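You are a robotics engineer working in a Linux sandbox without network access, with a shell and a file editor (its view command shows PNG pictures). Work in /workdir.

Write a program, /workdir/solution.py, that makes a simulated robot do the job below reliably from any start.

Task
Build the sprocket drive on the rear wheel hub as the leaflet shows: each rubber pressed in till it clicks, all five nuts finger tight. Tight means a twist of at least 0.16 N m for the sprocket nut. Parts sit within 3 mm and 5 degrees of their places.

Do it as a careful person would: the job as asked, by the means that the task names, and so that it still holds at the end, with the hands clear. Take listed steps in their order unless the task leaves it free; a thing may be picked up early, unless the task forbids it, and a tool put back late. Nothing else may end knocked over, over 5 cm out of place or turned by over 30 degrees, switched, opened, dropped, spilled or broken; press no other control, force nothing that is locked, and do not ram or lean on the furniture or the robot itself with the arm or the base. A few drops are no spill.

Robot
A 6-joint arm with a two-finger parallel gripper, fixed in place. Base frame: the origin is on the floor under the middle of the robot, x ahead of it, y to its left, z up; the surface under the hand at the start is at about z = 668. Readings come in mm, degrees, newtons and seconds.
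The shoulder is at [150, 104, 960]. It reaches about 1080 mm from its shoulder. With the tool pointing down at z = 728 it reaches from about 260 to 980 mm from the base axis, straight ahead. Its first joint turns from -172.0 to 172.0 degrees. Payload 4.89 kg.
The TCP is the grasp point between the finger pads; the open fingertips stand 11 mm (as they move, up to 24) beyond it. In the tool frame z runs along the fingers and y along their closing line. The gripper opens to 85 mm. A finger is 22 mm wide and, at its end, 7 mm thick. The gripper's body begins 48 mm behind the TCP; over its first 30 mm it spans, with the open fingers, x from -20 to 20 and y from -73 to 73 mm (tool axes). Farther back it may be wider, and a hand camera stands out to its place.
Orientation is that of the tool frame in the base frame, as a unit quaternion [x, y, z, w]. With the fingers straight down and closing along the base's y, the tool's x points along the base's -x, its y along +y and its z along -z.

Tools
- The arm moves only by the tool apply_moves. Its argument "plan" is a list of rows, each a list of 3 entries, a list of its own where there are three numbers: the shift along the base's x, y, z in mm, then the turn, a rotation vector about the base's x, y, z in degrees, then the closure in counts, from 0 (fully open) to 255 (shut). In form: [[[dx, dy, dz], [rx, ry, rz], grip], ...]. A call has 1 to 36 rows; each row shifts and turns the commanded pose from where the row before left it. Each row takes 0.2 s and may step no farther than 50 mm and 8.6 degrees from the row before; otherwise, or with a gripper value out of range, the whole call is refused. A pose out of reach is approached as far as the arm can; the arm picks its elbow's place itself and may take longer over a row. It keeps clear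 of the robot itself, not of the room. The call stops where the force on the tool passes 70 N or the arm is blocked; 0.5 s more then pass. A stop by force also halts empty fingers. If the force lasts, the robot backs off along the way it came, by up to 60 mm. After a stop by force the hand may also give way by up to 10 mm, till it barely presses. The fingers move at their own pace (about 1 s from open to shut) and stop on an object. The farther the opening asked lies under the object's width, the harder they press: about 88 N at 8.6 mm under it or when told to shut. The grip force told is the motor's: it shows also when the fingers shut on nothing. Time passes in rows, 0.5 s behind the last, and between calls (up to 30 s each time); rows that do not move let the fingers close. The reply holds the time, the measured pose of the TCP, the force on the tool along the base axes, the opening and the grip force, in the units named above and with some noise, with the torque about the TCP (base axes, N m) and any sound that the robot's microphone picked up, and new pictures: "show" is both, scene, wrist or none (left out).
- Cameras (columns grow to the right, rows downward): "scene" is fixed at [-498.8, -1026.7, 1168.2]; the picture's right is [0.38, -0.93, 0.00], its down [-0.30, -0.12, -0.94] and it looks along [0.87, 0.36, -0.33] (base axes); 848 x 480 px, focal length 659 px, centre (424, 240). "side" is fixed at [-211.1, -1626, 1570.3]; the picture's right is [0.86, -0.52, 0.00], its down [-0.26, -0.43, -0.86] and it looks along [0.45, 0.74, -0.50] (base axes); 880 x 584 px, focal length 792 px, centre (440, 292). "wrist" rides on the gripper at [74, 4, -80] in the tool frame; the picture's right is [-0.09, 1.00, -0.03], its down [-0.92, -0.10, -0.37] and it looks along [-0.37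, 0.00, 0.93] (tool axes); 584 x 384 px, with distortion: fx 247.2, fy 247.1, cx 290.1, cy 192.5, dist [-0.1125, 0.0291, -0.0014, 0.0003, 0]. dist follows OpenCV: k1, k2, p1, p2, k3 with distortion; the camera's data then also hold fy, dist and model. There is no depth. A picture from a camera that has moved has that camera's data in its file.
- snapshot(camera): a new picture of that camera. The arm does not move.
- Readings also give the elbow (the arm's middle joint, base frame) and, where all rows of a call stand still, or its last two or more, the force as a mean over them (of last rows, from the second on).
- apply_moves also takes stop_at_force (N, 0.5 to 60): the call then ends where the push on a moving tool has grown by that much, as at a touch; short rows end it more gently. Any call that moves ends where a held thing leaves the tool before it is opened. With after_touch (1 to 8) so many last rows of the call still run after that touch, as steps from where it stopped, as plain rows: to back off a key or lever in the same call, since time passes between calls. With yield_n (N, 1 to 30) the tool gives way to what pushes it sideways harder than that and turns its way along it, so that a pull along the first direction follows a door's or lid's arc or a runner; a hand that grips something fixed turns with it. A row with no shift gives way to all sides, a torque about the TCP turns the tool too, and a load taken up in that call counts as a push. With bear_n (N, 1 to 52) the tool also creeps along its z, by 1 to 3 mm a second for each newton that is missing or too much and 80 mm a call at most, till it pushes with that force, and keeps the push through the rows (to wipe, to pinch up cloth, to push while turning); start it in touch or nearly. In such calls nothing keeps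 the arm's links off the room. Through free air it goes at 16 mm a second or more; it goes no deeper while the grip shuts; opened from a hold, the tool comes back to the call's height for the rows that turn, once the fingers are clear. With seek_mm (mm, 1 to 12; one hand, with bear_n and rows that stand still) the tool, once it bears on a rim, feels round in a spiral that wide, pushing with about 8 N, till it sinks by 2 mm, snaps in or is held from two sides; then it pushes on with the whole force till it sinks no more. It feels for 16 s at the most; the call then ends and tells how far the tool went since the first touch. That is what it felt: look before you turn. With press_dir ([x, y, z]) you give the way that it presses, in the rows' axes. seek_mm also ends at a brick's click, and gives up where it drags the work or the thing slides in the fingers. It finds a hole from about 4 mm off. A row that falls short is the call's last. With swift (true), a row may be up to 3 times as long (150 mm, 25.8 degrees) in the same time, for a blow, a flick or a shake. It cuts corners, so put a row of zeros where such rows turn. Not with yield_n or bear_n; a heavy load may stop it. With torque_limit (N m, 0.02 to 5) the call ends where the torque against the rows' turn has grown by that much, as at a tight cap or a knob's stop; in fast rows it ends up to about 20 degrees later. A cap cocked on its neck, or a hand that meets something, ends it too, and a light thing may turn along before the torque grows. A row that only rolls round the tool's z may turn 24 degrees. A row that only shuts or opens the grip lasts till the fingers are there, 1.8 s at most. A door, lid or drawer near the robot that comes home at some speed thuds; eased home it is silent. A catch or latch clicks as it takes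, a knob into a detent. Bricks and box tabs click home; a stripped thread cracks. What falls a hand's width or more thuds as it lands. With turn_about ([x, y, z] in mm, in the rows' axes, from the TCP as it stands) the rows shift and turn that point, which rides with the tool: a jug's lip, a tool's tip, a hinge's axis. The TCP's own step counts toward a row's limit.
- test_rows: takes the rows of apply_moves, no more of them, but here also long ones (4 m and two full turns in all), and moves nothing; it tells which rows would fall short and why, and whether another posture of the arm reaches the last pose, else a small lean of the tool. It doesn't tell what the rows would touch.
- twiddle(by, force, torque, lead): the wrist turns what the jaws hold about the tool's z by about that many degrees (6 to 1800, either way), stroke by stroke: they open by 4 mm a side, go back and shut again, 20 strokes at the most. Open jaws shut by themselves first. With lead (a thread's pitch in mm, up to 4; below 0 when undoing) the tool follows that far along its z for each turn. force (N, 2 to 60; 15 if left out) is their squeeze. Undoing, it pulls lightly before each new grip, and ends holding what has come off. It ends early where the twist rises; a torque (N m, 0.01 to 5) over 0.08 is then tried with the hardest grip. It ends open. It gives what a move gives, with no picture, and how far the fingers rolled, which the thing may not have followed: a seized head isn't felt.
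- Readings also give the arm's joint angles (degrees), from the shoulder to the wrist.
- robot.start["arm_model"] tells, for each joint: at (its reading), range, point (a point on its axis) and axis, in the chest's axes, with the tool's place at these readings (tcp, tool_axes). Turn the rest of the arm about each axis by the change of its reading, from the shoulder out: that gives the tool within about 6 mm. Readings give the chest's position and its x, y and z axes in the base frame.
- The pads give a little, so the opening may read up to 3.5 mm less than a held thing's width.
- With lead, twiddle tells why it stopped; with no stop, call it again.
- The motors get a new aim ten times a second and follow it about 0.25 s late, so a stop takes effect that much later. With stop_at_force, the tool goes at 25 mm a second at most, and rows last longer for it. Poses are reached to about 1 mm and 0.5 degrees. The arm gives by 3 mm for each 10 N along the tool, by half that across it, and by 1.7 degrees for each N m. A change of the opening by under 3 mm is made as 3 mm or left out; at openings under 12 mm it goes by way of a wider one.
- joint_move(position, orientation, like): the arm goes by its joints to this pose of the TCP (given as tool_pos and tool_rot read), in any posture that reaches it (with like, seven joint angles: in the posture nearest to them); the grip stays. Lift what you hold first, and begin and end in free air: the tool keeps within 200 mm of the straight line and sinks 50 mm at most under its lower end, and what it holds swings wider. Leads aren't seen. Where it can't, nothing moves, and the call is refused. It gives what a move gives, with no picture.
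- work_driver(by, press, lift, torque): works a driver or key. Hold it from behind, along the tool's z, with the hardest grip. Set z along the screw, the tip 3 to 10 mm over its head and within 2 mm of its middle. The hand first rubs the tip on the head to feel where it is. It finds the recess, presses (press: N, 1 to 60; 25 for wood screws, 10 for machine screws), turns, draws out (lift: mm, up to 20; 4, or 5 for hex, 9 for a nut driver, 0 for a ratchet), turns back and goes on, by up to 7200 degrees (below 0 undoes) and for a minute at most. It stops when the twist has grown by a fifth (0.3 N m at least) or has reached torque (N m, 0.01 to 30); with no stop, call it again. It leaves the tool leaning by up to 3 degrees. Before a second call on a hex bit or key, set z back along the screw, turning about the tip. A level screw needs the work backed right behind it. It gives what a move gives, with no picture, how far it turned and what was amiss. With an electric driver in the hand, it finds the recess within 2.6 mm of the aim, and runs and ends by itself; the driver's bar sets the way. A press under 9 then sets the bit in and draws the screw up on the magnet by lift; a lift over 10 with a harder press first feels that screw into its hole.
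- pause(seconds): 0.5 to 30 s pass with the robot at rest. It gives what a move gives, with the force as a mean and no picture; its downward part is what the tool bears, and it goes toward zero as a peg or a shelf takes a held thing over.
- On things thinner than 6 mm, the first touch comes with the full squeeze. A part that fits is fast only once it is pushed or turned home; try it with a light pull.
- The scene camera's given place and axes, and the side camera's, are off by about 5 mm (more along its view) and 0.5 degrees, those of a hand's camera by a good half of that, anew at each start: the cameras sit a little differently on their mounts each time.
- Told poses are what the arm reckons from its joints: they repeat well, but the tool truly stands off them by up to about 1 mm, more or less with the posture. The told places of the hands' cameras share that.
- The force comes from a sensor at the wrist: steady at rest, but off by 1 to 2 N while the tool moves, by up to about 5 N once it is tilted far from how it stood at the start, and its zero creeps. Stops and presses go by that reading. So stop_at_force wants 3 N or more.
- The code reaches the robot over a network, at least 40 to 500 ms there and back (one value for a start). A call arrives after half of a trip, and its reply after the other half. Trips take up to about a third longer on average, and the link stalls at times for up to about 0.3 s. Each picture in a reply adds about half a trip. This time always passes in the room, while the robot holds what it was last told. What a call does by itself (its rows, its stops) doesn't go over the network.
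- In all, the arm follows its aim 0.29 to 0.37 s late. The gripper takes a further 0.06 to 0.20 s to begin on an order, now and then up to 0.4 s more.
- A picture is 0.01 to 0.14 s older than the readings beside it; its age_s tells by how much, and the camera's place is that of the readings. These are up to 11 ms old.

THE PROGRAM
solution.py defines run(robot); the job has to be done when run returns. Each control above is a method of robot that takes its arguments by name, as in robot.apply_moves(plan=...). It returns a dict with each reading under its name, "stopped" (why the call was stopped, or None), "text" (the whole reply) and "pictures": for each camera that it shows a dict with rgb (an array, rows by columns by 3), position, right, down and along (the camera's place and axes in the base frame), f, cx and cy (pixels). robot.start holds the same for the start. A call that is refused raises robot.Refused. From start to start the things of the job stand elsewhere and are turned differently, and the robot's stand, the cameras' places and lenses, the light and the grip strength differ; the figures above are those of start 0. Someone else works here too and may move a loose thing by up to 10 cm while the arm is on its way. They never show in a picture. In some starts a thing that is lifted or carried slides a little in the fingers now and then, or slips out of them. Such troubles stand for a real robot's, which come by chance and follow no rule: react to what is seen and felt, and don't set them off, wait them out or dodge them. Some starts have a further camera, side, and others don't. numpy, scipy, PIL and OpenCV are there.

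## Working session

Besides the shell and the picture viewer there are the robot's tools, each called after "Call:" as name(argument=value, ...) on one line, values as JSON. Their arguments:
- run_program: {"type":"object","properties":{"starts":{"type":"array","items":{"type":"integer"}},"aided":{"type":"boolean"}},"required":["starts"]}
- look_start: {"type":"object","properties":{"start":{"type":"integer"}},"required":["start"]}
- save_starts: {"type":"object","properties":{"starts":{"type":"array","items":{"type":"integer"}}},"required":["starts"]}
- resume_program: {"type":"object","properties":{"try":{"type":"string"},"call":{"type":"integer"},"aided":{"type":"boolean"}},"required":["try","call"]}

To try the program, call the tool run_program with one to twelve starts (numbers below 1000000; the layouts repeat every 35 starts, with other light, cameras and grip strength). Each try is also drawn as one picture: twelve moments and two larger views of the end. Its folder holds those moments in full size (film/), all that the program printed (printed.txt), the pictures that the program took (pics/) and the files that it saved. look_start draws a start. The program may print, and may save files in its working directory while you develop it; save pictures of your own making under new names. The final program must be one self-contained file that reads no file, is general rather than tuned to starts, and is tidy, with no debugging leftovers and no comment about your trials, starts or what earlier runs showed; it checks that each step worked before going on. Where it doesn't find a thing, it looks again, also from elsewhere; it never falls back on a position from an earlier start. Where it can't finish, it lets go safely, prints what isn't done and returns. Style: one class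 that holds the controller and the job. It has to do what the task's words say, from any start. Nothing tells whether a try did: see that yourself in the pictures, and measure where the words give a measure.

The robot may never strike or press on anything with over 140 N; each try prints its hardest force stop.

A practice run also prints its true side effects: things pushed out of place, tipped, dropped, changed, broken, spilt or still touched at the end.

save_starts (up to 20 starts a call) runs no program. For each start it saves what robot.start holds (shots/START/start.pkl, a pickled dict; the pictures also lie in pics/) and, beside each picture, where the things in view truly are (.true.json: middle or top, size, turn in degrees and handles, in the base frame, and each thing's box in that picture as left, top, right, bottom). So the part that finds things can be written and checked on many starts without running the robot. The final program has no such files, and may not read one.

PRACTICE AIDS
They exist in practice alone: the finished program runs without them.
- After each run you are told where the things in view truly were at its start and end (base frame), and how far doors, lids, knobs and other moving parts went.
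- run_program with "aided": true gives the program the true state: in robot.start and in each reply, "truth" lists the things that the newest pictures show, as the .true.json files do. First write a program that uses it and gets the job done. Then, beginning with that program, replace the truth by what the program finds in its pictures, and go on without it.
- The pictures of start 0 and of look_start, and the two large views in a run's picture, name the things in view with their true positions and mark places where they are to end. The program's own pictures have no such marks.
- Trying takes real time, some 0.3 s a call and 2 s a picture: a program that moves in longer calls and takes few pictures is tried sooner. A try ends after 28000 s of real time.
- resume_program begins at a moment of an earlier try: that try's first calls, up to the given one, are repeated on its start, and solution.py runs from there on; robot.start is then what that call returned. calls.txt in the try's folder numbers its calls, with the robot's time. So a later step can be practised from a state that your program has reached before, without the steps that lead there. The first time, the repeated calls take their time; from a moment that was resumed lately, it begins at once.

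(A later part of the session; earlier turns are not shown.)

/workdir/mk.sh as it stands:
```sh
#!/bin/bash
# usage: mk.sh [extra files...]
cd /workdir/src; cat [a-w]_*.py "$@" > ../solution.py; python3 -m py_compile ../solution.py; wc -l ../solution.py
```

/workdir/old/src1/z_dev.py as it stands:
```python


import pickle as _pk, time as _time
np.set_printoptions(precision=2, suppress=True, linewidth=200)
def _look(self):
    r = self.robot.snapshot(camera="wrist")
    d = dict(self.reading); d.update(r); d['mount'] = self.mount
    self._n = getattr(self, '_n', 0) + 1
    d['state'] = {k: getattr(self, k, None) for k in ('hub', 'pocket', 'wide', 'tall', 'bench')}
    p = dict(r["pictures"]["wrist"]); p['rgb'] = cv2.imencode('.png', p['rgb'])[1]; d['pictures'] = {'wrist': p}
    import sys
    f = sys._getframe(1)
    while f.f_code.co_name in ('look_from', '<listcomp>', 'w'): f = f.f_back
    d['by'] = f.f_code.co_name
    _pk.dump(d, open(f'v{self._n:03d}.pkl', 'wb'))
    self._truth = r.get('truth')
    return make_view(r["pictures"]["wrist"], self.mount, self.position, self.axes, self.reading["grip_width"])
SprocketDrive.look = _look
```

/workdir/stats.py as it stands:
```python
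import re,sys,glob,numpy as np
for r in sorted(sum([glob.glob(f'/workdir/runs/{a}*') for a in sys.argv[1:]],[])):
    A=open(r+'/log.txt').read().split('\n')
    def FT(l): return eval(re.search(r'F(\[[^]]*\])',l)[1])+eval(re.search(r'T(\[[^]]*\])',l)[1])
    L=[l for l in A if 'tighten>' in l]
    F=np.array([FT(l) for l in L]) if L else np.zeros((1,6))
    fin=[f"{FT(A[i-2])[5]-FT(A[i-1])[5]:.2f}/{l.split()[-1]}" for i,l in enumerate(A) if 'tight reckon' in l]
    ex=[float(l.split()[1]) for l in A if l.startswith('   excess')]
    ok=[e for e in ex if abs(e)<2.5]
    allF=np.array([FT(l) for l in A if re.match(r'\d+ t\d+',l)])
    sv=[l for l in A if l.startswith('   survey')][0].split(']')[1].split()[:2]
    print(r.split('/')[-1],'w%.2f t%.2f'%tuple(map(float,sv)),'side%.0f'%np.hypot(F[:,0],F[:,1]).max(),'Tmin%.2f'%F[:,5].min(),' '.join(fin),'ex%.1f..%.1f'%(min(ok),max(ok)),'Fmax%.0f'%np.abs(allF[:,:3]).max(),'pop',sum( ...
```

```bash
cd /workdir; cat src/b_vision.py src/c_fit.py src/d_parts.py
```

```text
# ---------------------------------------------------------------- pictures

def aim_view(view, mount):
    """Sets a view's true pose from its told pose and the camera's error on its bracket."""
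    view.position = view.told_position + view.tool_axes @ mount[:3]
    view.axes = turn(mount[3:]).T @ view.told_axes


def project(view, points):
    """Pixel positions of points; far outside the picture for those out of the lens's field."""
    q = (points - view.position) @ view.axes.T
    depth = np.maximum(q[..., 2], 0.4 * np.hypot(q[..., 0], q[..., 1]) + 1e-6)
    x, y = q[..., 0] / depth, q[..., 1] / depth
    k1, k2, p1, p2, k3 = view.dist
    r = x * x + y * y
    gain = 1 + r * (k1 + r * (k2 + r * k3))
    bent = np.stack([x * gain + 2 * p1 * x * y + p2 * (r + 2 * x * x),
                     y * gain + 2 * p2 * x * y + p1 * (r + 2 * y * y)], -1)
    return bent * view.focal + view.middle


def make_view(picture, mount, position, axes, opening):
    """A wrist picture with its camera model and a mask of what the hand leaves visible."""
    view = Record(
        rgb=picture["rgb"].astype(np.float32),
        tool_axes=axes,
        told_position=np.array(picture["position"], float),
        told_axes=Rotation.from_matrix([picture[k] for k in ("right", "down", "along")]).as_matrix(),
        focal=np.array([picture["f"], picture.get("fy", picture["f"])]),
        middle=np.array([picture["cx"], picture["cy"]]),
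        dist=picture.get("dist", [0.0] * 5))
    view.tone = np.sqrt(view.rgb / np.median(view.rgb[:200]) + 0.05)
    view.edges = edge_directions(view.tone, 0.6)
    aim_view(view, mount)
    clear = np.ones(view.rgb.shape[:2], np.uint8)
    for block in hand_blocks(opening):
        corners = project(view, position + block @ axes.T)
        cv2.fillConvexPoly(clear, cv2.convexHull(corners.astype(np.int32)), 0)
    view.clear = cv2.erode(clear, np.ones((9, 9)), borderValue=0).astype(np.float32)
    return view


def sample(image, pixels, method=cv2.INTER_LINEAR):
    """The image's values at a list or a grid of pixel positions."""
    grid = pixels.astype(np.float32).reshape(len(pixels), -1, 2)
    return cv2.remap(image, grid, None, method).reshape(pixels.shape[:-1] + image.shape[2:])


def level_grid(centre, half, step):
    """A square of points on the level plane through centre; columns run along x."""
    ticks = step * np.arange(-round(half / step), round(half / step) + 1)
    x, y = np.meshgrid(ticks, ticks)
    return centre + np.dstack([x, y, np.zeros_like(x)])


def edge_directions(tone, blur):
    """Cosine and sine of twice the angle of each pixel's gradient; weak edges fade."""
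    tone = cv2.GaussianBlur(tone, (0, 0), blur)
    gx, gy = (cv2.Sobel(tone, -1, dx, 1 - dx, scale=0.125) for dx in (1, 0))
    xx, yy, xy = (gx * gx).sum(2), (gy * gy).sum(2), (gx * gy).sum(2)
    return np.array([xx - yy, 2 * xy]) / (xx + yy + np.float32(0.025 ** 2))


def edge_field(view, grid):
    """A view's edge directions on a level grid."""
    pixels = project(view, grid)
    clear = cv2.erode(sample(view.clear, pixels), np.ones((3, 3)))
    return edge_directions(sample(view.tone, pixels), 0.8) * clear


def along_edges(field, cells, tangents):
    """For each cell, how well (-1 to 1) an edge there runs along the tangent."""
    twice = 2 * np.arctan2(tangents[..., 1], tangents[..., 0])
    return -sample(field[0], cells) * np.cos(twice) - sample(field[1], cells) * np.sin(twice)


def ring_map(field, radius):
    """How well (-1 to 1) a circle of so many cells, centred on each cell, lies along edges."""
    size = int(radius + 2)
    y, x = np.mgrid[-size:size + 1, -size:size + 1]
    band = np.maximum(0.0, 1 - abs(np.hypot(x, y) - radius))
    twice = 2 * np.arctan2(y, x)
    return sum(cv2.filter2D(part, -1, (band * wave(twice) / band.sum()).astype(np.float32),
                            borderType=cv2.BORDER_CONSTANT)
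               for part, wave in zip(field, (np.cos, np.sin)))


def peaks(score, spacing, count):
    """Rows and columns of the highest local maxima."""
    rows, cols = np.nonzero((score == maximum_filter(score, spacing)) & (score > 0))
    best = np.argsort(-score[rows, cols])[:count]
    return rows[best], cols[best]


def best_wheel(grid, centre_map, hole_map, pitch):
    """The best (score, centre, angle) of a round thing with five holes or studs on a circle."""
    step = grid[0, 1, 0] - grid[0, 0, 0]
    angles = np.arange(0.0, 72.0, 1.5)
    offsets = np.array([five(0.0, pitch / step, a)[:, :2] for a in angles])
    best = (-1.0, grid[0, 0], 0.0)
    for row, col in zip(*peaks(centre_map, 5, 40)):
        holes = sample(hole_map, offsets + (col, row)).mean(1)
        score = 0.4 * centre_map[row, col] + 0.6 * holes.max()
        if score > best[0]:
            best = (score, grid[row, col], angles[holes.argmax()])
    return best


def spot_hub(view, centre, half, sizes):
    """Searches a level square for the hub's face: (score, centre, angle, apparent size)."""
    step = (view.position[2] - centre[2]) / view.focal[0]
    grid = level_grid(centre, half, step)
    field = edge_field(view, grid)
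    found = []
    for size in sizes:
        rim, seal, pocket = (ring_map(field, r * size / step)
                             for r in (HUB.radius, HUB.seal, HUB.pocket))
        found.append(best_wheel(grid, (rim + seal) / 2, pocket, HUB.pitch * size) + (size,))
    return max(found, key=lambda f: f[0])


def crossing(sights):
    """The point nearest to several lines of sight, each given by two points."""
    matrix, vector = np.zeros((3, 3)), np.zeros(3)
    for eye, point in sights:
        across = np.eye(3) - np.outer(unit(point - eye), unit(point - eye))
        matrix += across
        vector += across @ eye
    return np.linalg.solve(matrix, vector)


# ---------------------------------------------------------------- outlines
# An outline is an array of rows: point, tangent, and +1 or -1 where its outside is
# known to be the brighter or the darker side. A solid is (x, y, foot, top, radius).

def circle(centre, radius, outside=0, count=36):
    angles = np.arange(count) * 360.0 / count
    return np.c_[centre + radius * heading(angles), heading(angles + 90), np.full(count, outside)]


def hexagon(centre, flat, angle):
    normals = np.repeat(angle + 60.0 * np.arange(6), 7)
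    along = np.tile(np.linspace(-0.42, 0.42, 7), 6)[:, None]
    tangents = heading(normals + 90)
    return np.c_[centre + flat * (heading(normals) + along * tangents), tangents, np.zeros(42)]


def hidden(points, eye, solids):
    """Which points lie behind one of the upright cylinders, seen from eye."""
    slope = (eye - points)[:, :2] / np.maximum(eye[2] - points[:, 2:], 1.0)
    behind = np.zeros(len(points), bool)
    for x, y, foot, top, radius in solids:
        offset = (x, y) - points[:, :2]
        rise = (offset * slope).sum(1) / ((slope ** 2).sum(1) + 1e-9)
        rise = np.clip(rise, np.maximum(foot - points[:, 2], 0), np.maximum(top - points[:, 2], 0))
        near = np.linalg.norm(offset - slope * rise[:, None], axis=1) < radius
        behind |= near & (points[:, 2] < top - 1.0)
    return behind


def trace(view, outline, solids):
    """An outline in a picture: its pixels, its directions there, and which of them are in sight."""
    pixels = project(view, outline[:, :3])
    along = unit(project(view, outline[:, :3] + 0.1 * outline[:, 3:6]) - pixels)
    visible = (sample(view.clear, pixels) > 0.99) & ~hidden(outline[:, :3], view.position, solids)
    return pixels, along, visible


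def agreement(views, outline, solids=()):
    """For each point of an outline that a view has in sight, how well it runs along an edge."""
    scores = [np.zeros(1)]
    for view in views:
        pixels, along, visible = trace(view, outline, solids)
        scores.append(along_edges(view.edges, pixels, along)[visible])
    return np.concatenate(scores)


def find_edges(view, outline, solids, reach):
    """For each visible point of an outline, the strongest edge within reach pixels across it."""
    pixels, along, visible = trace(view, outline, solids)
    normal = np.c_[-along[:, 1], along[:, 0]]
    ticks = 0.25 * np.arange(-round(4 * reach) - 3, round(4 * reach) + 4)
    line = pixels[:, None] + normal[:, None] * ticks[:, None]
    profile = np.mean([sample(view.tone, line + k * along[:, None], cv2.INTER_CUBIC)
                       for k in (-0.8, 0.0, 0.8)], 0)
    step, ticks = profile[:, 6:] - profile[:, :-6], ticks[3:-3]
    strength = np.linalg.norm(step, axis=2) * (step.sum(2) * outline[:, 6:] >= 0)
    best = np.clip((strength * np.exp(-0.5 * (ticks / reach) ** 2)).argmax(1), 1, len(ticks) - 2)
    before, peak, after = (strength[np.arange(len(best)), best + k] for k in (-1, 0, 1))
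    between = np.clip(0.5 * (before - after) / np.minimum(before - 2 * peak + after, -1e-9), -1, 1)
    return Record(pixels=pixels + normal * (ticks[best] + 0.25 * between)[:, None],
                  normal=normal, visible=visible, found=visible & (peak > 0.04))


def fit(shape, guess, slack, views, reaches=(3.0, 2.0, 1.5), calibrate=False):
    """Fits shape(values) -> (outline, solids) to the edges in the views.

    slack is how far each value may be expected to lie from its guess. With calibrate, the last
    six values are the camera's error on its bracket. Returns the values and the share of the
    visible outline that lies on an edge.
    """
    def misses(values):
        points = shape(values)[0][:, :3]
        if calibrate:
            for view in views:
                aim_view(view, values[-6:])
        return np.concatenate([((project(v, points) - e.pixels) * e.normal).sum(1)[e.found]
                               for v, e in zip(views, edges)])

    guess, slack = np.array(guess, float), np.array(slack, float)
    change = np.zeros(len(guess))
    for reach in reaches:
        outline, solids = shape(guess + slack * change)
        edges = [find_edges(view, outline, solids, reach) for view in views]
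        change = least_squares(lambda c: np.r_[misses(guess + slack * c), np.repeat(0.1 * c, 9)],
                               change, loss="cauchy", f_scale=reach / 5, max_nfev=15).x
        close = abs(misses(guess + slack * change)) < 0.5
    visible = max(sum(e.visible.sum() for e in edges), 0.25 * len(outline))
    return guess + slack * change, close.sum() / visible


def hub_shape(values):
    """values: centre of the face, angle of a pocket, scale of width, scale of height."""
    centre, angle, wide, tall = values[:3], values[3], values[4], values[5]
    tip = centre + UP * AXLE.height * tall
    rings = [circle(p, HUB.pocket * wide) for p in five(centre, HUB.pitch * wide, angle)]
    rings += [circle(centre, HUB.radius * wide), circle(centre, HUB.seal * wide),
              circle(tip, AXLE.tip * wide)]
    return np.vstack(rings), [(*centre, tip[2], (AXLE.radius + 1) * wide)]


def axle_scale(views, face, wide):
    """The kit's scale of height: the one that puts the axle's end on edges in all views."""
    def on_edges(tall):
        grid = level_grid(face + UP * AXLE.height * tall, 12.0, 0.5)
        maps = [ring_map(edge_field(view, grid), AXLE.tip * wide / 0.5) for view in views]
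        return np.mean(maps, 0)[len(grid) // 2, len(grid) // 2]

    return max(np.arange(0.7, 1.45, 0.005), key=on_edges)


# ---------------------------------------------------------------- the bench and the parts in pictures

def tint(rgb):
    """Colour without brightness: the logarithms of red and of blue over green."""
    rgb = np.log(np.asarray(rgb) + 3.0)
    return rgb[..., [0, 2]] - rgb[..., [1]]


def colour_at(views, points):
    """The median colour of those points that are in sight."""
    pixels = [project(view, points) for view in views]
    colours = np.vstack([sample(v.rgb, p)[sample(v.clear, p) > 0.99] for v, p in zip(views, pixels)])
    return np.median(colours, 0) if len(colours) else np.zeros(3)


def disc(radius):
    """A round brush for the map."""
    return cv2.getStructuringElement(cv2.MORPH_ELLIPSE, (2 * round(radius / CELL) + 1,) * 2)


def bare_bench(view, grid, bench_tint, white):
    """Which cells of a grid on the bench are in sight, and which of them show bare bench."""
    pixels = project(view, grid)
    seen = sample(view.clear, pixels) > 0.99
    rgb = cv2.GaussianBlur(sample(view.rgb, pixels), (0, 0), 0.7)
    slope = np.hypot(*(cv2.Sobel(np.log(rgb.mean(2) + 10), -1, dx, 1 - dx, scale=0.125)
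                       for dx in (0, 1)))
    off_colour = np.linalg.norm(tint(cv2.blur(rgb, (3, 3))) - bench_tint, axis=2)
    alike = off_colour < 0.03 + 0.3 * np.linalg.norm(bench_tint - white)
    plain = cv2.medianBlur((seen & alike & (slope < 0.08)).astype(np.uint8), 3)
    plain = cv2.morphologyEx(plain, cv2.MORPH_OPEN, np.ones((3, 3)))
    _, patch, stats, _ = cv2.connectedComponentsWithStats(plain, connectivity=4)
    plain &= (stats[:, cv2.CC_STAT_AREA] > 400)[patch]
    return seen, seen & (cv2.dilate(plain, disc(CELL)) > 0)


def tall_things(grid, bare, known):
    """A safe guess at the height of the large things on the map that are not among the known ones.

    Seen from the robot, they are taken to rise a little more steeply than a standing leaflet.
    """
    def polar(cells, size, way=0):
        root = tuple((ARM.root - grid[0, 0])[:2] / CELL)
        return cv2.warpPolar(cells.astype(np.float32), size, root, 900, cv2.WARP_FILL_OUTLIERS + way)

    other = (~bare & ~known).astype(np.uint8)
    large = cv2.dilate(cv2.morphologyEx(other, cv2.MORPH_OPEN, disc(32)), disc(16)) & other
    open_bench = cv2.findNonZero(cv2.morphologyEx(bare.astype(np.uint8), cv2.MORPH_OPEN, disc(20)))
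    if open_bench is None:
        raise RuntimeError("the bench was not made out")
    bench = cv2.fillConvexPoly(np.zeros_like(other), cv2.convexHull(open_bench), 1)
    rays = polar(large, (900, 2880)) * (polar(bench, (900, 2880)).cumsum(1) > 0)
    passed = rays.cumsum(1)
    depth = passed - np.maximum.accumulate(passed * (rays == 0), 1)
    return np.minimum(2.5 * CELL * polar(depth, bare.shape, cv2.WARP_INVERSE_MAP), 330.0)


def part_outline(kind, values, wide, tall):
    """Outline and solids of a part. values: centre of its top, its angle, its lean about x and y."""
    size, origin = PARTS[kind], np.zeros(3)
    rings, solids = [circle(origin, size.bore * wide, int(kind != "sprocket"))], []
    if kind == "carrier":
        plate, tips = (UP * (z - size.height) * tall for z in (size.disc, size.studs))
        rings += [circle(p, STUDS.tip * wide, count=20) for p in five(tips, STUDS.pitch * wide, values[3])]
        rings += [circle(plate, size.radius * wide), circle(origin, size.width / 2 * wide)]
        solids = [(*(values[:3] + plate), values[2], size.width / 2 * wide)]
    elif kind == "sprocket":
        rings += [circle(p, STUDS.hole * wide, count=20) for p in five(origin, STUDS.pitch * wide, values[3])]
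    elif kind == "nut":
        rings.append(hexagon(origin, size.radius * wide, values[3]))
    else:
        rings.append(circle(origin, size.radius * wide))
    outline, lean = np.vstack(rings), turn([values[4], values[5], 0.0]).T
    return np.c_[outline[:, :3] @ lean + values[:3], outline[:, 3:6] @ lean, outline[:, 6]], solids


def proportions(part, views, wide, tall):
    """Fits a small part's bore and rim each by itself. Gives the share of them that then lies
    on edges, and by how much they miss the part's sizes. Blur makes a wall look thicker."""
    def shape(values):
        bore, rim = (part_outline(part.kind, np.r_[values[:4], 0, 0], wide * (1 + more / radius), tall)[0]
                     for more, radius in zip(values[4:], (size.bore, size.radius)))
        return np.vstack([bore[:36], rim[36:]]), []

    size = PARTS[part.kind]
    values, support = fit(shape, np.r_[part.top, part.angle, 0, 0], [2, 2, 2, 5, 2, 2], views)
    return support, np.maximum(abs(values[4:] - (-0.6, 0.25)) - (0.6, 0.5), 0).sum()


def lying_outline(kind, middle, angle, eye, wide, tall):
    """The edges that a small part shows to this eye when it lies with its bore along angle."""
    size, axes = PARTS[kind], np.array([heading(angle + 90), UP, heading(angle)])
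    sight, radius = axes @ (eye - middle), size.radius * wide
    end = UP * np.copysign(size.height * tall / 2, sight[2])
    near, far = (hexagon(at, radius, 30.0) if kind == "nut" else circle(at, radius) for at in (end, -end))
    flank = radius * (1.155 * heading(0.0) if kind == "nut" else unit(np.cross(UP, sight)))
    flanks = [np.r_[side + share * end, UP, 0] for side in (flank, -flank) for share in np.linspace(-0.8, 0.8, 12)]
    outline = np.vstack([near, circle(end, size.bore * wide), far[far[:, :2] @ sight[:2] > 0], flanks])
    return np.c_[outline[:, :3] @ axes + middle, outline[:, 3:6] @ axes, outline[:, 6]]


def spot_lying(views, kind, middle, wide, tall):
    """The best (score, middle, angle) of a part that lies on its side about there."""
    shifts = level_grid(np.zeros(3), 12.0, 0.75).reshape(-1, 1, 3)
    best = (-1.0, middle, 0.0)
    for angle in np.arange(0.0, 180.0, 5.0):
        scores = np.zeros(len(shifts))
        for view in views:
            outline = lying_outline(kind, middle, angle, view.position, wide, tall)
            pixels = project(view, outline[:, :3] + shifts)
            scores += along_edges(view.edges, pixels, trace(view, outline, ())[1]).mean(1) / len(views)
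        if scores.max() > best[0]:
            best = (scores.max(), middle + shifts[scores.argmax(), 0], angle)
    return best


def shows_bush(view, top, wide):
    """Whether a rubber has the bright rim of its steel bush on top."""
    *bush, rubber = (colour_at([view], circle(top, radius * wide)[:, :3]).mean()
                     for radius in (6.0, 6.4, 6.8, 9.5))
    return max(bush) > 1.25 * rubber


def has_colour(kind, colour, white):
    """Whether a top face's colour suits the kind: red, golden or colourless."""
    red, blue = tint(colour) - white
    if kind == "spacer":
        return red > 0.6
    if kind in ("sleeve", "sprocket"):
        return red < 0.6 and blue < -0.3
    return red < 0.35 and blue > -0.4


def spot_parts(view, kind, centre, half, wide, tall):
    """Rough (score, top, angle) of upright parts of a kind whose tops lie level with centre."""
    size = PARTS[kind]
    step = (view.position[2] - centre[2]) / view.focal[0]
    step = step if kind in LARGE else min(step, 1.0)
    grid = level_grid(centre, half + size.radius * wide, step)
    field = edge_field(view, grid)

    def rings(radius, below=0.0):
        level = edge_field(view, grid - UP * below * tall) if below else field
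        return ring_map(level, radius * wide / step)

    if kind == "sprocket":
        return [best_wheel(grid, rings(size.bore), rings(STUDS.hole), STUDS.pitch * wide)]
    if kind == "carrier":
        body = (rings(size.radius, size.height - size.disc) + rings(size.bore)) / 2
        return [best_wheel(grid, body, rings(STUDS.tip, size.height - size.studs), STUDS.pitch * wide)]
    score = 0.6 * rings(size.bore) + 0.4 * rings(size.radius + 0.4 * (kind == "nut"))
    angles = np.arange(0.0, 60.0, 4.0)
    sides = np.array([hexagon(np.zeros(3), size.radius * wide / step, a) for a in angles])
    found = []
    for row, col in zip(*peaks(score, int(15 / step), 25)):
        match = along_edges(field, sides[..., :2] + (col, row), sides[..., 3:5])
        found.append((score[row, col], grid[row, col], angles[match.sum(1).argmax()]))
    return found
```

```bash
cd /workdir; ./mk.sh z_dev.py
```

```text
1550 ../solution.py
```

Call:
run_program(starts=[119,120,121,122,124,125,126,127,128], aided=true)

```text
start 119: the program ran to its end; ended at 1478 s after 686 calls; force stops 0; side effects: none; picture: runs/020_start119/film.png
truly, at the start (base frame, mm): distance sleeve middle [711.0, -143.0, 759.0], turned -43.0 degrees; sprocket carrier middle [677.0, -22.0, 777.0], turned -58.0 degrees; rear sprocket middle [828.0, -451.0, 770.0], turned 64.0 degrees; wheel spacer middle [871.0, -183.0, 760.0], turned -164.0 degrees; cush rubber middle [555.0, -112.0, 765.0], turned 121.0 degrees; cush rubber middle [528.0, -264.0, 765.0], turned 15.0 degrees; cush rubber middle [522.0, -22.0, 765.0], turned -43.0 degrees; cush rubber middle [511.0, -320.0, 765.0], turned 6.0 degrees; cush rubber middle [608.0, -411.0, 765.0], turned -81.0 degrees;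 sprocket nut middle [646.0, -372.0, 759.0], turned 48.0 degrees; sprocket nut middle [582.0, -365.0, 759.0], turned -133.0 degrees; sprocket nut middle [511.0, -508.0, 759.0], turned 128.0 degrees; sprocket nut middle [875.0, -298.0, 759.0], turned -32.0 degrees; sprocket nut middle [692.0, -402.0, 759.0], turned -102.0 degrees; knurled cover nut middle [813.0, 241.0, 868.0], turned 103.0 degrees; cylinder head leaflet middle [517.0, 354.0, 879.0], turned 113.0 degrees
truly, at the end (base frame, mm): distance sleeve middle [759.0, -266.0, 820.0], turned -38.0 degrees; sprocket carrier middle [759.0, -266.0, 829.0], turned -77.0 degrees; rear sprocket middle [759.0, -266.0, 835.0], turned 66.0 degrees; wheel spacer middle [759.0, -266.0, 859.0], turned -168.0 degrees; cush rubber middle [716.0, -248.0, 812.0], turned 81.0 degrees; cush rubber middle [804.0, -256.0, 812.0], turned -14.0 degrees; cush rubber middle [763.0, -220.0, 812.0], turned -7.0 degrees; cush rubber middle [728.0, -301.0, 812.0], turned 8.0 degrees; cush rubber middle [782.0, -306.0, 812.0], turned -53.0 degrees; sprocket nut middle [730.0, -217.0, 844.0], turned 22.0 degrees; sprocket nut middle [812.0, -289.0, 844.0], turned 25.0 degrees; sprocket nut middle [754.0, -323.0, 844.0], turned -100.0 degrees; sprocket nut middle [797.0, -223.0, 844.0], turned -92.0 degrees; sprocket nut middle [703.0, -279.0, 844.0], turned -157.0 degrees; sprocket rest middle [833.0, -451.0, 760.0], turned -100.0 degrees; hub leaflet middle [1049.0, -221.0, 879.0], turned -77.0 degrees
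Trying again: the fingers did not close on the nut.
The sprocket drive is built.

start 120: the program ran to its end; ended at 1863 s after 752 calls; force stops 0; side effects: none; picture: runs/020_start120/film.png
truly, at the start (base frame, mm): distance sleeve middle [552.0, -95.0, 742.0], turned 148.0 degrees; sprocket carrier middle [792.0, 262.0, 761.0], turned 82.0 degrees; rear sprocket middle [754.0, -101.0, 754.0], turned 69.0 degrees; wheel spacer middle [806.0, 42.0, 743.0], turned -21.0 degrees; cush rubber middle [503.0, 111.0, 748.0], turned 52.0 degrees; cush rubber middle [818.0, 113.0, 748.0], turned 9.0 degrees; cush rubber middle [496.0, 63.0, 748.0], turned -160.0 degrees; cush rubber middle [740.0, 183.0, 748.0], turned 127.0 degrees; cush rubber middle [531.0, 183.0, 748.0], turned 175.0 degrees; sprocket nut middle [606.0, -117.0, 742.0], turned -47.0 degrees; sprocket nut middle [486.0, -98.0, 742.0], turned 130.0 degrees; sprocket nut middle [430.0, -44.0, 742.0], turned -63.0 degrees; sprocket nut middle [718.0, 405.0, 742.0], turned -97.0 degrees; sprocket nut middle [589.0, 78.0, 742.0], turned -66.0 degrees; fourth output gear middle [605.0, -195.0, 743.0], turned -83.0 degrees; second input gear middle [591.0, -266.0, 742.0], turned -112.0 degrees
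truly, at the end (base frame, mm): distance sleeve middle [721.0, 76.0, 805.0], turned 144.0 degrees; sprocket carrier middle [721.0, 76.0, 814.0], turned 45.0 degrees; rear sprocket middle [721.0, 77.0, 821.0], turned 45.0 degrees; wheel spacer middle [721.0, 76.0, 844.0], turned -18.0 degrees; cush rubber middle [728.0, 36.0, 797.0], turned 58.0 degrees; cush rubber middle [761.0, 71.0, 797.0], turned 108.0 degrees; cush rubber middle [739.0, 113.0, 797.0], turned 74.0 degrees; cush rubber middle [692.0, 105.0, 797.0], turned -144.0 degrees; sprocket nut middle [765.0, 100.0, 829.0], turned -5.0 degrees; sprocket nut middle [671.0, 84.0, 829.0], turned 170.0 degrees; sprocket nut middle [757.0, 41.0, 829.0], turned 107.0 degrees; sprocket nut middle [713.0, 126.0, 829.0], turned -123.0 degrees; sprocket nut middle [698.0, 32.0, 829.0], turned -10.0 degrees; hub leaflet middle [968.0, 28.0, 870.0], turned -97.0 degrees; sprocket rest middle [754.0, -101.0, 744.0], turned -111.0 degrees; fourth output gear middle [605.0, -195.0, 743.0], turned -83.0 degrees
The sprocket drive is built.

start 121: the program did not end by itself; ended at 144 s after 54 calls; force stops 0; side effects: none; picture: runs/020_start121/film.png
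truly, at the start (base frame, mm): distance sleeve middle [260.0, 611.0, 777.0], turned 148.0 degrees; sprocket carrier middle [75.0, 686.0, 800.0], turned 23.0 degrees; rear sprocket middle [563.0, 754.0, 789.0], turned 66.0 degrees; wheel spacer middle [688.0, 524.0, 779.0], turned -162.0 degrees; cush rubber middle [-4.0, 531.0, 785.0], turned -65.0 degrees; cush rubber middle [194.0, 473.0, 785.0], turned 43.0 degrees; cush rubber middle [577.0, 532.0, 785.0], turned 169.0 degrees; cush rubber middle [100.0, 522.0, 785.0], turned -63.0 degrees; cush rubber middle [247.0, 706.0, 785.0], turned 167.0 degrees; sprocket nut middle [478.0, 512.0, 777.0], turned -165.0 degrees; sprocket nut middle [372.0, 460.0, 777.0], turned 8.0 degrees; sprocket nut middle [367.0, 542.0, 777.0], turned 100.0 degrees; sprocket nut middle [418.0, 537.0, 777.0], turned 6.0 degrees; sprocket nut middle [643.0, 573.0, 777.0], turned 64.0 degrees
truly, at the end (base frame, mm): distance sleeve middle [260.0, 611.0, 777.0], turned 148.0 degrees; sprocket carrier middle [75.0, 686.0, 800.0], turned 23.0 degrees; rear sprocket middle [563.0, 754.0, 789.0], turned 66.0 degrees; wheel spacer middle [688.0, 524.0, 779.0], turned -162.0 degrees; cush rubber middle [-4.0, 531.0, 785.0], turned -65.0 degrees; cush rubber middle [194.0, 473.0, 785.0], turned 43.0 degrees; cush rubber middle [577.0, 532.0, 785.0], turned 169.0 degrees; cush rubber middle [100.0, 522.0, 785.0], turned -63.0 degrees; cush rubber middle [247.0, 706.0, 785.0], turned 167.0 degrees; sprocket nut middle [478.0, 512.0, 777.0], turned -165.0 degrees; sprocket nut middle [372.0, 460.0, 777.0], turned 8.0 degrees; sprocket nut middle [367.0, 542.0, 777.0], turned 100.0 degrees; sprocket nut middle [418.0, 537.0, 777.0], turned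 6.0 degrees; sprocket nut middle [643.0, 573.0, 777.0], turned 64.0 degrees; sprocket rest middle [581.0, 734.0, 778.0], turned 25.0 degrees; hub leaflet middle [385.0, 952.0, 920.0], turned 1.0 degrees

start 122: the program ran to its end; ended at 2441 s after 988 calls; force stops 0; side effects: none; picture: runs/020_start122/film.png
truly, at the start (base frame, mm): distance sleeve middle [508.0, -376.0, 719.0], turned -34.0 degrees; sprocket carrier middle [700.0, -331.0, 741.0], turned 126.0 degrees; rear sprocket middle [673.0, -757.0, 733.0], turned -175.0 degrees; wheel spacer middle [428.0, -666.0, 721.0], turned 78.0 degrees; cush rubber middle [578.0, -305.0, 727.0], turned -25.0 degrees; cush rubber middle [511.0, -552.0, 727.0], turned 139.0 degrees; cush rubber middle [503.0, -597.0, 727.0], turned 162.0 degrees; cush rubber middle [491.0, -433.0, 727.0], turned 38.0 degrees; cush rubber middle [508.0, -187.0, 727.0], turned 151.0 degrees; sprocket nut middle [554.0, -652.0, 720.0], turned -110.0 degrees; sprocket nut middle [322.0, -717.0, 720.0], turned 68.0 degrees; sprocket nut middle [546.0, -478.0, 720.0], turned -80.0 degrees; sprocket nut middle [382.0, -537.0, 720.0], turned 97.0 degrees; sprocket nut middle [523.0, -720.0, 720.0], turned 109.0 degrees
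truly, at the end (base frame, mm): distance sleeve middle [640.0, -527.0, 793.0], turned -31.0 degrees; sprocket carrier middle [640.0, -527.0, 803.0], turned 118.0 degrees; rear sprocket middle [640.0, -527.0, 811.0], turned -170.0 degrees; wheel spacer middle [640.0, -527.0, 838.0], turned 77.0 degrees; cush rubber middle [648.0, -570.0, 782.0], turned 59.0 degrees; cush rubber middle [659.0, -488.0, 783.0], turned 151.0 degrees; cush rubber middle [609.0, -497.0, 783.0], turned -88.0 degrees; cush rubber middle [602.0, -548.0, 783.0], turned 49.0 degrees; cush rubber middle [683.0, -533.0, 783.0], turned 65.0 degrees; sprocket nut middle [617.0, -575.0, 820.0], turned -103.0 degrees; sprocket nut middle [679.0, -564.0, 820.0], turned 139.0 degrees; sprocket nut middle [631.0, -474.0, 820.0], turned 80.0 degrees; sprocket nut middle [687.0, -501.0, 820.0], turned -54.0 degrees; sprocket nut middle [587.0, -520.0, 820.0], turned 133.0 degrees; hub leaflet middle [911.0, -571.0, 859.0], turned -95.0 degrees; sprocket rest middle [670.0, -747.0, 722.0], turned -104.0 degrees
Trying again: the rubber would not go into its place.
Trying again: the rubber would not go into its place.
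Trying again: the rubber would not go into its place.
The sprocket drive is built.

start 124: the program did not end by itself; ended at 122 s after 46 calls; force stops 0; side effects: none; picture: runs/020_start124/film.png
truly, at the start (base frame, mm): distance sleeve middle [615.0, -73.0, 845.0], turned 37.0 degrees; sprocket carrier middle [834.0, 32.0, 869.0], turned 154.0 degrees; rear sprocket middle [772.0, -412.0, 859.0], turned 106.0 degrees; wheel spacer middle [542.0, -424.0, 847.0], turned -108.0 degrees; cush rubber middle [664.0, -181.0, 853.0], turned -72.0 degrees; cush rubber middle [603.0, 165.0, 853.0], turned -25.0 degrees; cush rubber middle [904.0, -122.0, 853.0], turned 79.0 degrees; cush rubber middle [559.0, -163.0, 853.0], turned -86.0 degrees; cush rubber middle [738.0, 237.0, 853.0], turned -62.0 degrees; sprocket nut middle [650.0, -107.0, 846.0], turned -129.0 degrees; sprocket nut middle [598.0, -248.0, 846.0], turned 108.0 degrees; sprocket nut middle [655.0, -314.0, 846.0], turned 25.0 degrees; sprocket nut middle [549.0, -237.0, 846.0], turned 19.0 degrees; sprocket nut middle [607.0, -389.0, 846.0], turned -66.0 degrees
truly, at the end (base frame, mm): distance sleeve middle [615.0, -73.0, 845.0], turned 37.0 degrees; sprocket carrier middle [834.0, 32.0, 869.0], turned 154.0 degrees; rear sprocket middle [772.0, -412.0, 859.0], turned 106.0 degrees; wheel spacer middle [542.0, -424.0, 847.0], turned -108.0 degrees; cush rubber middle [664.0, -181.0, 853.0], turned -72.0 degrees; cush rubber middle [603.0, 165.0, 853.0], turned -25.0 degrees; cush rubber middle [904.0, -122.0, 853.0], turned 79.0 degrees; cush rubber middle [559.0, -163.0, 853.0], turned -86.0 degrees; cush rubber middle [738.0, 237.0, 853.0], turned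 -62.0 degrees; sprocket nut middle [650.0, -107.0, 846.0], turned -129.0 degrees; sprocket nut middle [598.0, -248.0, 846.0], turned 108.0 degrees; sprocket nut middle [655.0, -314.0, 846.0], turned 25.0 degrees; sprocket nut middle [549.0, -237.0, 846.0], turned 19.0 degrees; sprocket nut middle [607.0, -389.0, 846.0], turned -66.0 degrees; hub leaflet middle [1042.0, -252.0, 982.0], turned -98.0 degrees; sprocket rest middle [757.0, -427.0, 847.0], turned -87.0 degrees

start 125: the program ran to its end; ended at 1919 s after 823 calls; force stops 0; side effects: none; picture: runs/020_start125/film.png
truly, at the start (base frame, mm): distance sleeve middle [797.0, -388.0, 725.0], turned 37.0 degrees; sprocket carrier middle [681.0, -225.0, 744.0], turned -96.0 degrees; rear sprocket middle [700.0, -653.0, 737.0], turned -112.0 degrees; wheel spacer middle [428.0, -621.0, 727.0], turned 127.0 degrees; cush rubber middle [557.0, -254.0, 732.0], turned 22.0 degrees; cush rubber middle [506.0, -371.0, 732.0], turned 50.0 degrees; cush rubber middle [549.0, -493.0, 732.0], turned 99.0 degrees; cush rubber middle [567.0, -413.0, 732.0], turned 138.0 degrees; cush rubber middle [541.0, -189.0, 732.0], turned 124.0 degrees; sprocket nut middle [583.0, -581.0, 726.0], turned 136.0 degrees; sprocket nut middle [875.0, -638.0, 726.0], turned -73.0 degrees; sprocket nut middle [468.0, -465.0, 726.0], turned -123.0 degrees; sprocket nut middle [503.0, -582.0, 726.0], turned 177.0 degrees; sprocket nut middle [576.0, -705.0, 726.0], turned -34.0 degrees; knurled cover nut middle [831.0, 38.0, 830.0], turned 90.0 degrees; cylinder head leaflet middle [616.0, 211.0, 843.0], turned 90.0 degrees
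truly, at the end (base frame, mm): distance sleeve middle [694.0, -448.0, 788.0], turned 34.0 degrees; sprocket carrier middle [694.0, -448.0, 796.0], turned -91.0 degrees; rear sprocket middle [694.0, -448.0, 803.0], turned -91.0 degrees; wheel spacer middle [694.0, -448.0, 826.0], turned 126.0 degrees; cush rubber middle [737.0, -448.0, 779.0], turned -1.0 degrees; cush rubber middle [707.0, -489.0, 779.0], turned 45.0 degrees; cush rubber middle [660.0, -423.0, 779.0], turned -151.0 degrees; cush rubber middle [708.0, -407.0, 779.0], turned 179.0 degrees; cush rubber middle [659.0, -473.0, 779.0], turned 140.0 degrees; sprocket nut middle [641.0, -447.0, 811.0], turned 124.0 degrees; sprocket nut middle [677.0, -498.0, 811.0], turned 52.0 degrees; sprocket nut middle [738.0, -417.0, 811.0], turned 4.0 degrees; sprocket nut middle [737.0, -480.0, 811.0], turned 117.0 degrees; sprocket nut middle [679.0, -397.0, 811.0], turned -118.0 degrees; hub leaflet middle [923.0, -408.0, 843.0], turned -89.0 degrees; sprocket rest middle [699.0, -658.0, 727.0], turned -111.0 degrees
Trying again: the rubber would not go into its place.
Trying again: the carrier slipped out of the fingers.
The sprocket drive is built.

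start 126: the program ran to its end; ended at 1867 s after 835 calls; force stops 0; side effects: none; picture: runs/020_start126/film.png
truly, at the start (base frame, mm): distance sleeve middle [813.0, 302.0, 776.0], turned -11.0 degrees; sprocket carrier middle [282.0, 652.0, 798.0], turned 71.0 degrees; rear sprocket middle [899.0, 354.0, 790.0], turned 61.0 degrees; wheel spacer middle [689.0, 312.0, 779.0], turned -140.0 degrees; cush rubber middle [607.0, 436.0, 784.0], turned -34.0 degrees; cush rubber middle [326.0, 432.0, 784.0], turned -131.0 degrees; cush rubber middle [575.0, 550.0, 784.0], turned 96.0 degrees; cush rubber middle [504.0, 734.0, 784.0], turned 20.0 degrees; cush rubber middle [534.0, 446.0, 784.0], turned -158.0 degrees; sprocket nut middle [552.0, 243.0, 777.0], turned 4.0 degrees; sprocket nut middle [781.0, 373.0, 777.0], turned 153.0 degrees; sprocket nut middle [503.0, 521.0, 777.0], turned 87.0 degrees; sprocket nut middle [635.0, 317.0, 777.0], turned 41.0 degrees; sprocket nut middle [678.0, 385.0, 777.0], turned -176.0 degrees; second input gear middle [783.0, 105.0, 778.0], turned -91.0 degrees
truly, at the end (base frame, mm): distance sleeve middle [710.0, 501.0, 847.0], turned -11.0 degrees; sprocket carrier middle [711.0, 501.0, 857.0], turned 95.0 degrees; rear sprocket middle [710.0, 501.0, 864.0], turned 94.0 degrees; wheel spacer middle [710.0, 501.0, 890.0], turned -143.0 degrees; cush rubber middle [693.0, 540.0, 838.0], turned 47.0 degrees; cush rubber middle [748.0, 479.0, 838.0], turned -114.0 degrees; cush rubber middle [743.0, 529.0, 838.0], turned 81.0 degrees; cush rubber middle [701.0, 458.0, 838.0], turned 28.0 degrees; cush rubber middle [667.0, 497.0, 838.0], turned 142.0 degrees; sprocket nut middle [665.0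, 528.0, 873.0], turned -7.0 degrees; sprocket nut middle [670.0, 466.0, 873.0], turned 51.0 degrees; sprocket nut middle [723.0, 553.0, 873.0], turned -129.0 degrees; sprocket nut middle [731.0, 451.0, 873.0], turned -78.0 degrees; sprocket nut middle [764.0, 505.0, 873.0], turned -27.0 degrees; hub leaflet middle [788.0, 744.0, 912.0], turned -33.0 degrees; sprocket rest middle [899.0, 354.0, 779.0], turned -62.0 degrees
Trying again: the rubber slipped out of the fingers.
The rubber is not felt in its place.
The rubber is not felt in its place.
Trying again: the carrier slipped out of the fingers.
Trying again: the nut slipped out of the fingers.
Trying again: the nut has shifted in the fingers.
The sprocket drive is built.

start 127: the program ran to its end; ended at 1543 s after 657 calls; force stops 0; side effects: none; picture: runs/020_start127/film.png
truly, at the start (base frame, mm): distance sleeve middle [831.0, 407.0, 801.0], turned -83.0 degrees; sprocket carrier middle [399.0, 705.0, 821.0], turned 6.0 degrees; rear sprocket middle [761.0, 678.0, 814.0], turned 0.0 degrees; wheel spacer middle [557.0, 430.0, 803.0], turned 98.0 degrees; cush rubber middle [307.0, 565.0, 808.0], turned -117.0 degrees; cush rubber middle [567.0, 740.0, 808.0], turned 169.0 degrees; cush rubber middle [433.0, 570.0, 808.0], turned 20.0 degrees; cush rubber middle [372.0, 507.0, 808.0], turned -43.0 degrees; cush rubber middle [504.0, 448.0, 808.0], turned -14.0 degrees; sprocket nut middle [794.0, 351.0, 801.0], turned 47.0 degrees; sprocket nut middle [478.0, 521.0, 801.0], turned -151.0 degrees; sprocket nut middle [651.0, 372.0, 801.0], turned 61.0 degrees; sprocket nut middle [727.0, 453.0, 801.0], turned -97.0 degrees; sprocket nut middle [584.0, 307.0, 801.0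], turned -40.0 degrees
truly, at the end (base frame, mm): distance sleeve middle [591.0, 605.0, 868.0], turned -77.0 degrees; sprocket carrier middle [592.0, 605.0, 877.0], turned -5.0 degrees; rear sprocket middle [592.0, 605.0, 884.0], turned -4.0 degrees; wheel spacer middle [591.0, 605.0, 909.0], turned 100.0 degrees; cush rubber middle [615.0, 567.0, 859.0], turned -103.0 degrees; cush rubber middle [635.0, 615.0, 859.0], turned -131.0 degrees; cush rubber middle [595.0, 649.0, 859.0], turned 6.0 degrees; cush rubber middle [563.0, 571.0, 859.0], turned 81.0 degrees; cush rubber middle [551.0, 621.0, 859.0], turned -174.0 degrees; sprocket nut middle [587.0, 550.0, 893.0], turned 174.0 degrees; sprocket nut middle [538.0, 592.0, 893.0], turned 63.0 degrees; sprocket nut middle [627.0, 646.0, 893.0], turned -5.0 degrees; sprocket nut middle [642.0, 584.0, 893.0], turned -10.0 degrees; sprocket nut middle [563.0, 651.0, 893.0], turned 60.0 degrees; sprocket rest middle [760.0, 675.0, 803.0], turned -4.0 degrees; hub leaflet middle [603.0, 895.0, 935.0], turned -7.0 degrees
The sprocket drive is built.

start 128: the program ran to its end; ended at 2711 s after 1121 calls; force stops 0; side effects: none; picture: runs/020_start128/film.png
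truly, at the start (base frame, mm): distance sleeve middle [506.0, -236.0, 665.0], turned 53.0 degrees; sprocket carrier middle [623.0, -334.0, 683.0], turned 6.0 degrees; rear sprocket middle [573.0, -634.0, 676.0], turned -104.0 degrees; wheel spacer middle [463.0, -293.0, 667.0], turned -33.0 degrees; cush rubber middle [604.0, -242.0, 671.0], turned -120.0 degrees; cush rubber middle [427.0, -528.0, 671.0], turned 154.0 degrees; cush rubber middle [262.0, -242.0, 671.0], turned 20.0 degrees; cush rubber middle [641.0, -121.0, 671.0], turned 172.0 degrees; cush rubber middle [309.0, -475.0, 671.0], turned 77.0 degrees; sprocket nut middle [358.0, -558.0, 666.0], turned 163.0 degrees; sprocket nut middle [308.0, -594.0, 666.0], turned -177.0 degrees; sprocket nut middle [477.0, -517.0, 666.0], turned 21.0 degrees; sprocket nut middle [458.0, -623.0, 666.0], turned 146.0 degrees; sprocket nut middle [653.0, -445.0, 666.0], turned -45.0 degrees; cylinder head leaflet middle [521.0, 173.0, 775.0], turned 82.0 degrees; knurled cover nut middle [742.0, -6.0, 770.0], turned 86.0 degrees
truly, at the end (base frame, mm): distance sleeve middle [560.0, -448.0, 725.0], turned 52.0 degrees; sprocket carrier middle [560.0, -448.0, 734.0], turned -23.0 degrees; rear sprocket middle [560.0, -448.0, 740.0], turned -23.0 degrees; wheel spacer middle [560.0, -448.0, 762.0], turned -30.0 degrees; cush rubber middle [575.0, -411.0, 717.0], turned 114.0 degrees; cush rubber middle [530.0, -422.0, 717.0], turned 104.0 degrees; cush rubber middle [600.0, -451.0, 717.0], turned 19.0 degrees; cush rubber middle [570.0, -486.0, 717.0], turned -116.0 degrees; cush rubber middle [527.0, -468.0, 717.0], turned 10.0 degrees; sprocket nut middle [549.0, -401.0, 748.0], turned 132.0 degrees; sprocket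 nut middle [597.0, -480.0, 748.0], turned 127.0 degrees; sprocket nut middle [541.0, -492.0, 748.0], turned 126.0 degrees; sprocket nut middle [512.0, -444.0, 748.0], turned -115.0 degrees; sprocket nut middle [602.0, -423.0, 748.0], turned 12.0 degrees; hub leaflet middle [800.0, -419.0, 775.0], turned -95.0 degrees; sprocket rest middle [575.0, -630.0, 667.0], turned -100.0 degrees
Feeling for the rubber in its place: the rubber slipped out of the fingers.
The rubber is not felt in its place.
The rubber is not felt in its place.
Trying again: the rubber slipped out of the fingers.
Trying again: the sprocket slipped out of the fingers.
The sprocket drive is built.
```

```bash
cd /workdir; for s in 121 124; do ls runs/020_start$s | grep -v pkl | tr '\n' ' '; cat runs/020_start$s/printed.txt; tail -3 runs/020_start$s/log.txt | cut -c1-140; tail -2 runs/020_start$s/calls.txt; done; free -m; python3 stats.py 020_start119 020_start120 020_start122 020_start125 020_start126 020_start127 020_start128; df -h /workdir | tail -1
```

```text
calls.txt film film.png log.txt map021.z pics printed.txt solution.py    measure sleeve q0.78 d[-123.36  -66.74  -66.1 ] a16.0 lean[0. 0.] err[-0.31 -1.13 -0.37] yaw148.0 tilt0
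   likeness sleeve 0.81
53 t144 slide_on>take>pick>travel>follow d[-123.05  -67.5    -8.39] j34.1 F[0.0, 0.4, 0.3] T[-0.08, 0.02, 0.0] w52.4 f0.3  
53 144.0 s apply_moves
54 144.1 s snapshot
calls.txt film film.png log.txt map021.z pics printed.txt solution.py 44 t106 measure_workplace>survey>look_inward>travel>follow d[ 19.75 -56.92 129.31] j-138.6 F[0.0, -0.3, 0.6] T[0.04, 0.01, 0.0] w85.2 f0.1  
   look v021 measure_workplace>survey>look_inward>look
   survey [ 773.95 -194.68  917.69] 1.1273646418882703 1.1440246053247396 839.8959216077458 [-0.1   0.04  0.57  0.14 -0.06  0.36]
45 106.3 s snapshot
46 122.1 s apply_moves
               total        used        free      shared  buff/cache   available
Mem:            3983         353        3373          13         487        3630
Swap:              0           0           0
020_start119 w1.08 t0.91 side8 Tmin0.00 0.29/0.98 0.28/1.38 0.35/0.77 0.37/0.65 0.31/1.59 ex-0.1..0.6 Fmax27 pop 0 stops 0 offers 9 5
020_start120 w0.95 t0.93 side9 Tmin-0.03 0.34/1.32 0.34/0.83 0.33/0.92 0.40/0.81 0.38/-1.49 ex-0.7..0.3 Fmax52 pop 0 stops 0 offers 9 5
020_start122 w1.01 t1.08 side5 Tmin-0.37 0.39/0.08 0.39/1.48 0.75/2.40 0.45/-0.64 0.38/1.57 ex-0.3..0.4 Fmax27 pop 0 stops 1 offers 43 5
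020_start125 w1.00 t0.92 side6 Tmin-0.05 0.50/0.87 0.33/0.10 0.47/0.75 0.44/0.47 0.48/0.55 ex-0.1..0.3 Fmax37 pop 0 stops 0 offers 20 5
020_start126 w1.01 t1.04 side8 Tmin-0.31 0.38/1.74 0.32/-0.14 0.70/2.46 0.42/1.14 0.43/0.73 ex-0.4..0.4 Fmax30 pop 0 stops 1 offers 9 5
020_start127 w1.03 t0.98 side7 Tmin-0.02 0.38/1.50 0.30/1.02 0.36/1.40 0.34/0.31 0.33/-1.06 ex-0.3..0.5 Fmax39 pop 0 stops 0 offers 9 5
020_start128 w0.91 t0.88 side8 Tmin0.00 0.38/0.18 0.35/1.59 0.37/1.37 0.38/0.88 0.33/0.66 ex-0.5..0.3 Fmax39 pop 0 stops 0 offers 12 5
/dev/vda        252G  5.3G   76G   7% /
```

```bash
cd /workdir; n=$(grep -n "would not go" runs/020_start122/log.txt | head -1 | cut -d: -f1); grep -nE "insert>feel|hover_over>|would not|seize>grip|survey \[|release" runs/020_start122/log.txt -A0 --no-group-separator | sed -n '1p;7,24p' | sed -E 's/put_rubber>//; s/>follow//; s/T\[[^]]*\]//; s/STOP stopped in row ([0-9]+).*/r\1/' | cut -c1-130; grep -A1 "put_rubber>hover_over>look" runs/020_start122/log.txt | grep measure | cut -c1-130
```

```text
46:   survey [ 639.47 -527.48  788.04] 1.0086088566299631 1.0846930077239756 714.2835692249623 [-0.32  1.35  0.43 -0.17  0.24 -0.1
74:69 t188 slide_on>insert>release>grip d[ 0.53  0.08 24.56] j137.8 F[0.2, 0.7, 0.1]  w36.3 f0.0  
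94:85 t235 take>pick>seize>grip d[-128.77  -25.32  -34.94] j-113.3 F[-0.4, 0.2, 3.5]  w20.0 f68.0  
95:86 t239 hover_over>travel d[18.23 38.48 47.66] j-113.6 F[-0.2, -0.5, 0.6]  w26.0 f92.7  
96:   look v029 hover_over>look
99:89 t244 insert>feel d[18.13 38.98 23.76] j-114.1 F[0.6, -0.6, 0.4]  w26.0 f92.9  
100:90 t246 insert>release>grip d[18.13 38.98 23.76] j-114.1 F[0.5, -0.4, 0.5]  w34.7 f0.5  
127:113 t296 take>pick>seize>grip d[-136.77  -69.52  -37.64] j86.5 F[0.5, 0.1, 0.3]  w20.0 f59.9  
128:114 t302 hover_over>travel d[-31.27  29.98  45.16] j-9.3 F[0.4, -0.1, 0.1]  w26.0 f92.4  
129:   look v033 hover_over>look
132:117 t307 insert>feel d[-31.77  29.98  23.66] j-9.2 F[0.7, 2.4, 6.9]  w26.0 f92.2  
133:118 t309 insert>release>grip d[-31.77  29.98  23.76] j-9.3 F[1.0, 0.9, 0.1]  w34.5 f0.5  
160:141 t360 take>pick>seize>grip d[-148.77   94.78  -37.04] j86.2 F[0.3, 0.4, 2.6]  w19.6 f57.7  
161:142 t364 hover_over>travel d[-38.27 -20.42  45.36] j96.0 F[0.5, -0.7, 0.4]  w24.8 f92.6  
162:   look v037 hover_over>look
165:145 t368 insert>feel d[-37.07 -20.72  33.96] j96.5 F[0.4, 0.7, 0.3]  w25.3 f92.8 r6
170:150 t376 insert>feel d[-38.47 -20.02  34.16] j96.5 F[0.5, 0.8, 0.0]  w25.3 f92.9 r6
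175:155 t383 insert>feel d[-37.17 -21.62  35.46] j96.1 F[-0.1, 0.6, 1.0]  w25.3 f92.7 r6
177:157 t387 insert>feel d[-37.07 -19.82  34.06] j96.6 F[0.6, 0.4, 0.0]  w25.3 f93.3 r6
   measure rubber q0.25 d[18.54 38.96 35.16] a20.0 lean[-0.  0.] err[-0.99 -0.52  0.19] yaw151.0 tilt1
   measure rubber q0.51 d[-31.24  30.    35.36] a44.0 lean[0. 0.] err[-0.77 -0.49  0.39] yaw-91.0 tilt1
   measure rubber q0.60 d[-38.66 -20.26  34.96] a4.0 lean[-0. -0.] err[-0.19  0.26  0.99] yaw31.0 tilt0
   measure rubber q0.41 d[-37.96 -19.99  35.26] a56.0 lean[-0.  0.] err[-0.49  0.53  0.29] yaw45.0 tilt0
   measure rubber q0.62 d[-38.05 -20.25  35.16] a52.0 lean[-0. -0.] err[-0.58  0.27  0.19] yaw49.0 tilt0
   measure rubber q0.32 d[  9.26 -42.69  36.26] a44.0 lean[-0. -0.] err[ 0.73 -0.17  1.29] yaw56.0 tilt1
   measure rubber q0.51 d[43.38 -6.72 35.36] a20.0 lean[0. 0.] err[-1.15 -0.2   0.39] yaw94.0 tilt0
   measure rubber q0.51 d[42.67 -6.24 35.16] a32.0 lean[ 0. -0.] err[ 0.13 -0.73  1.19] yaw67.0 tilt0
```

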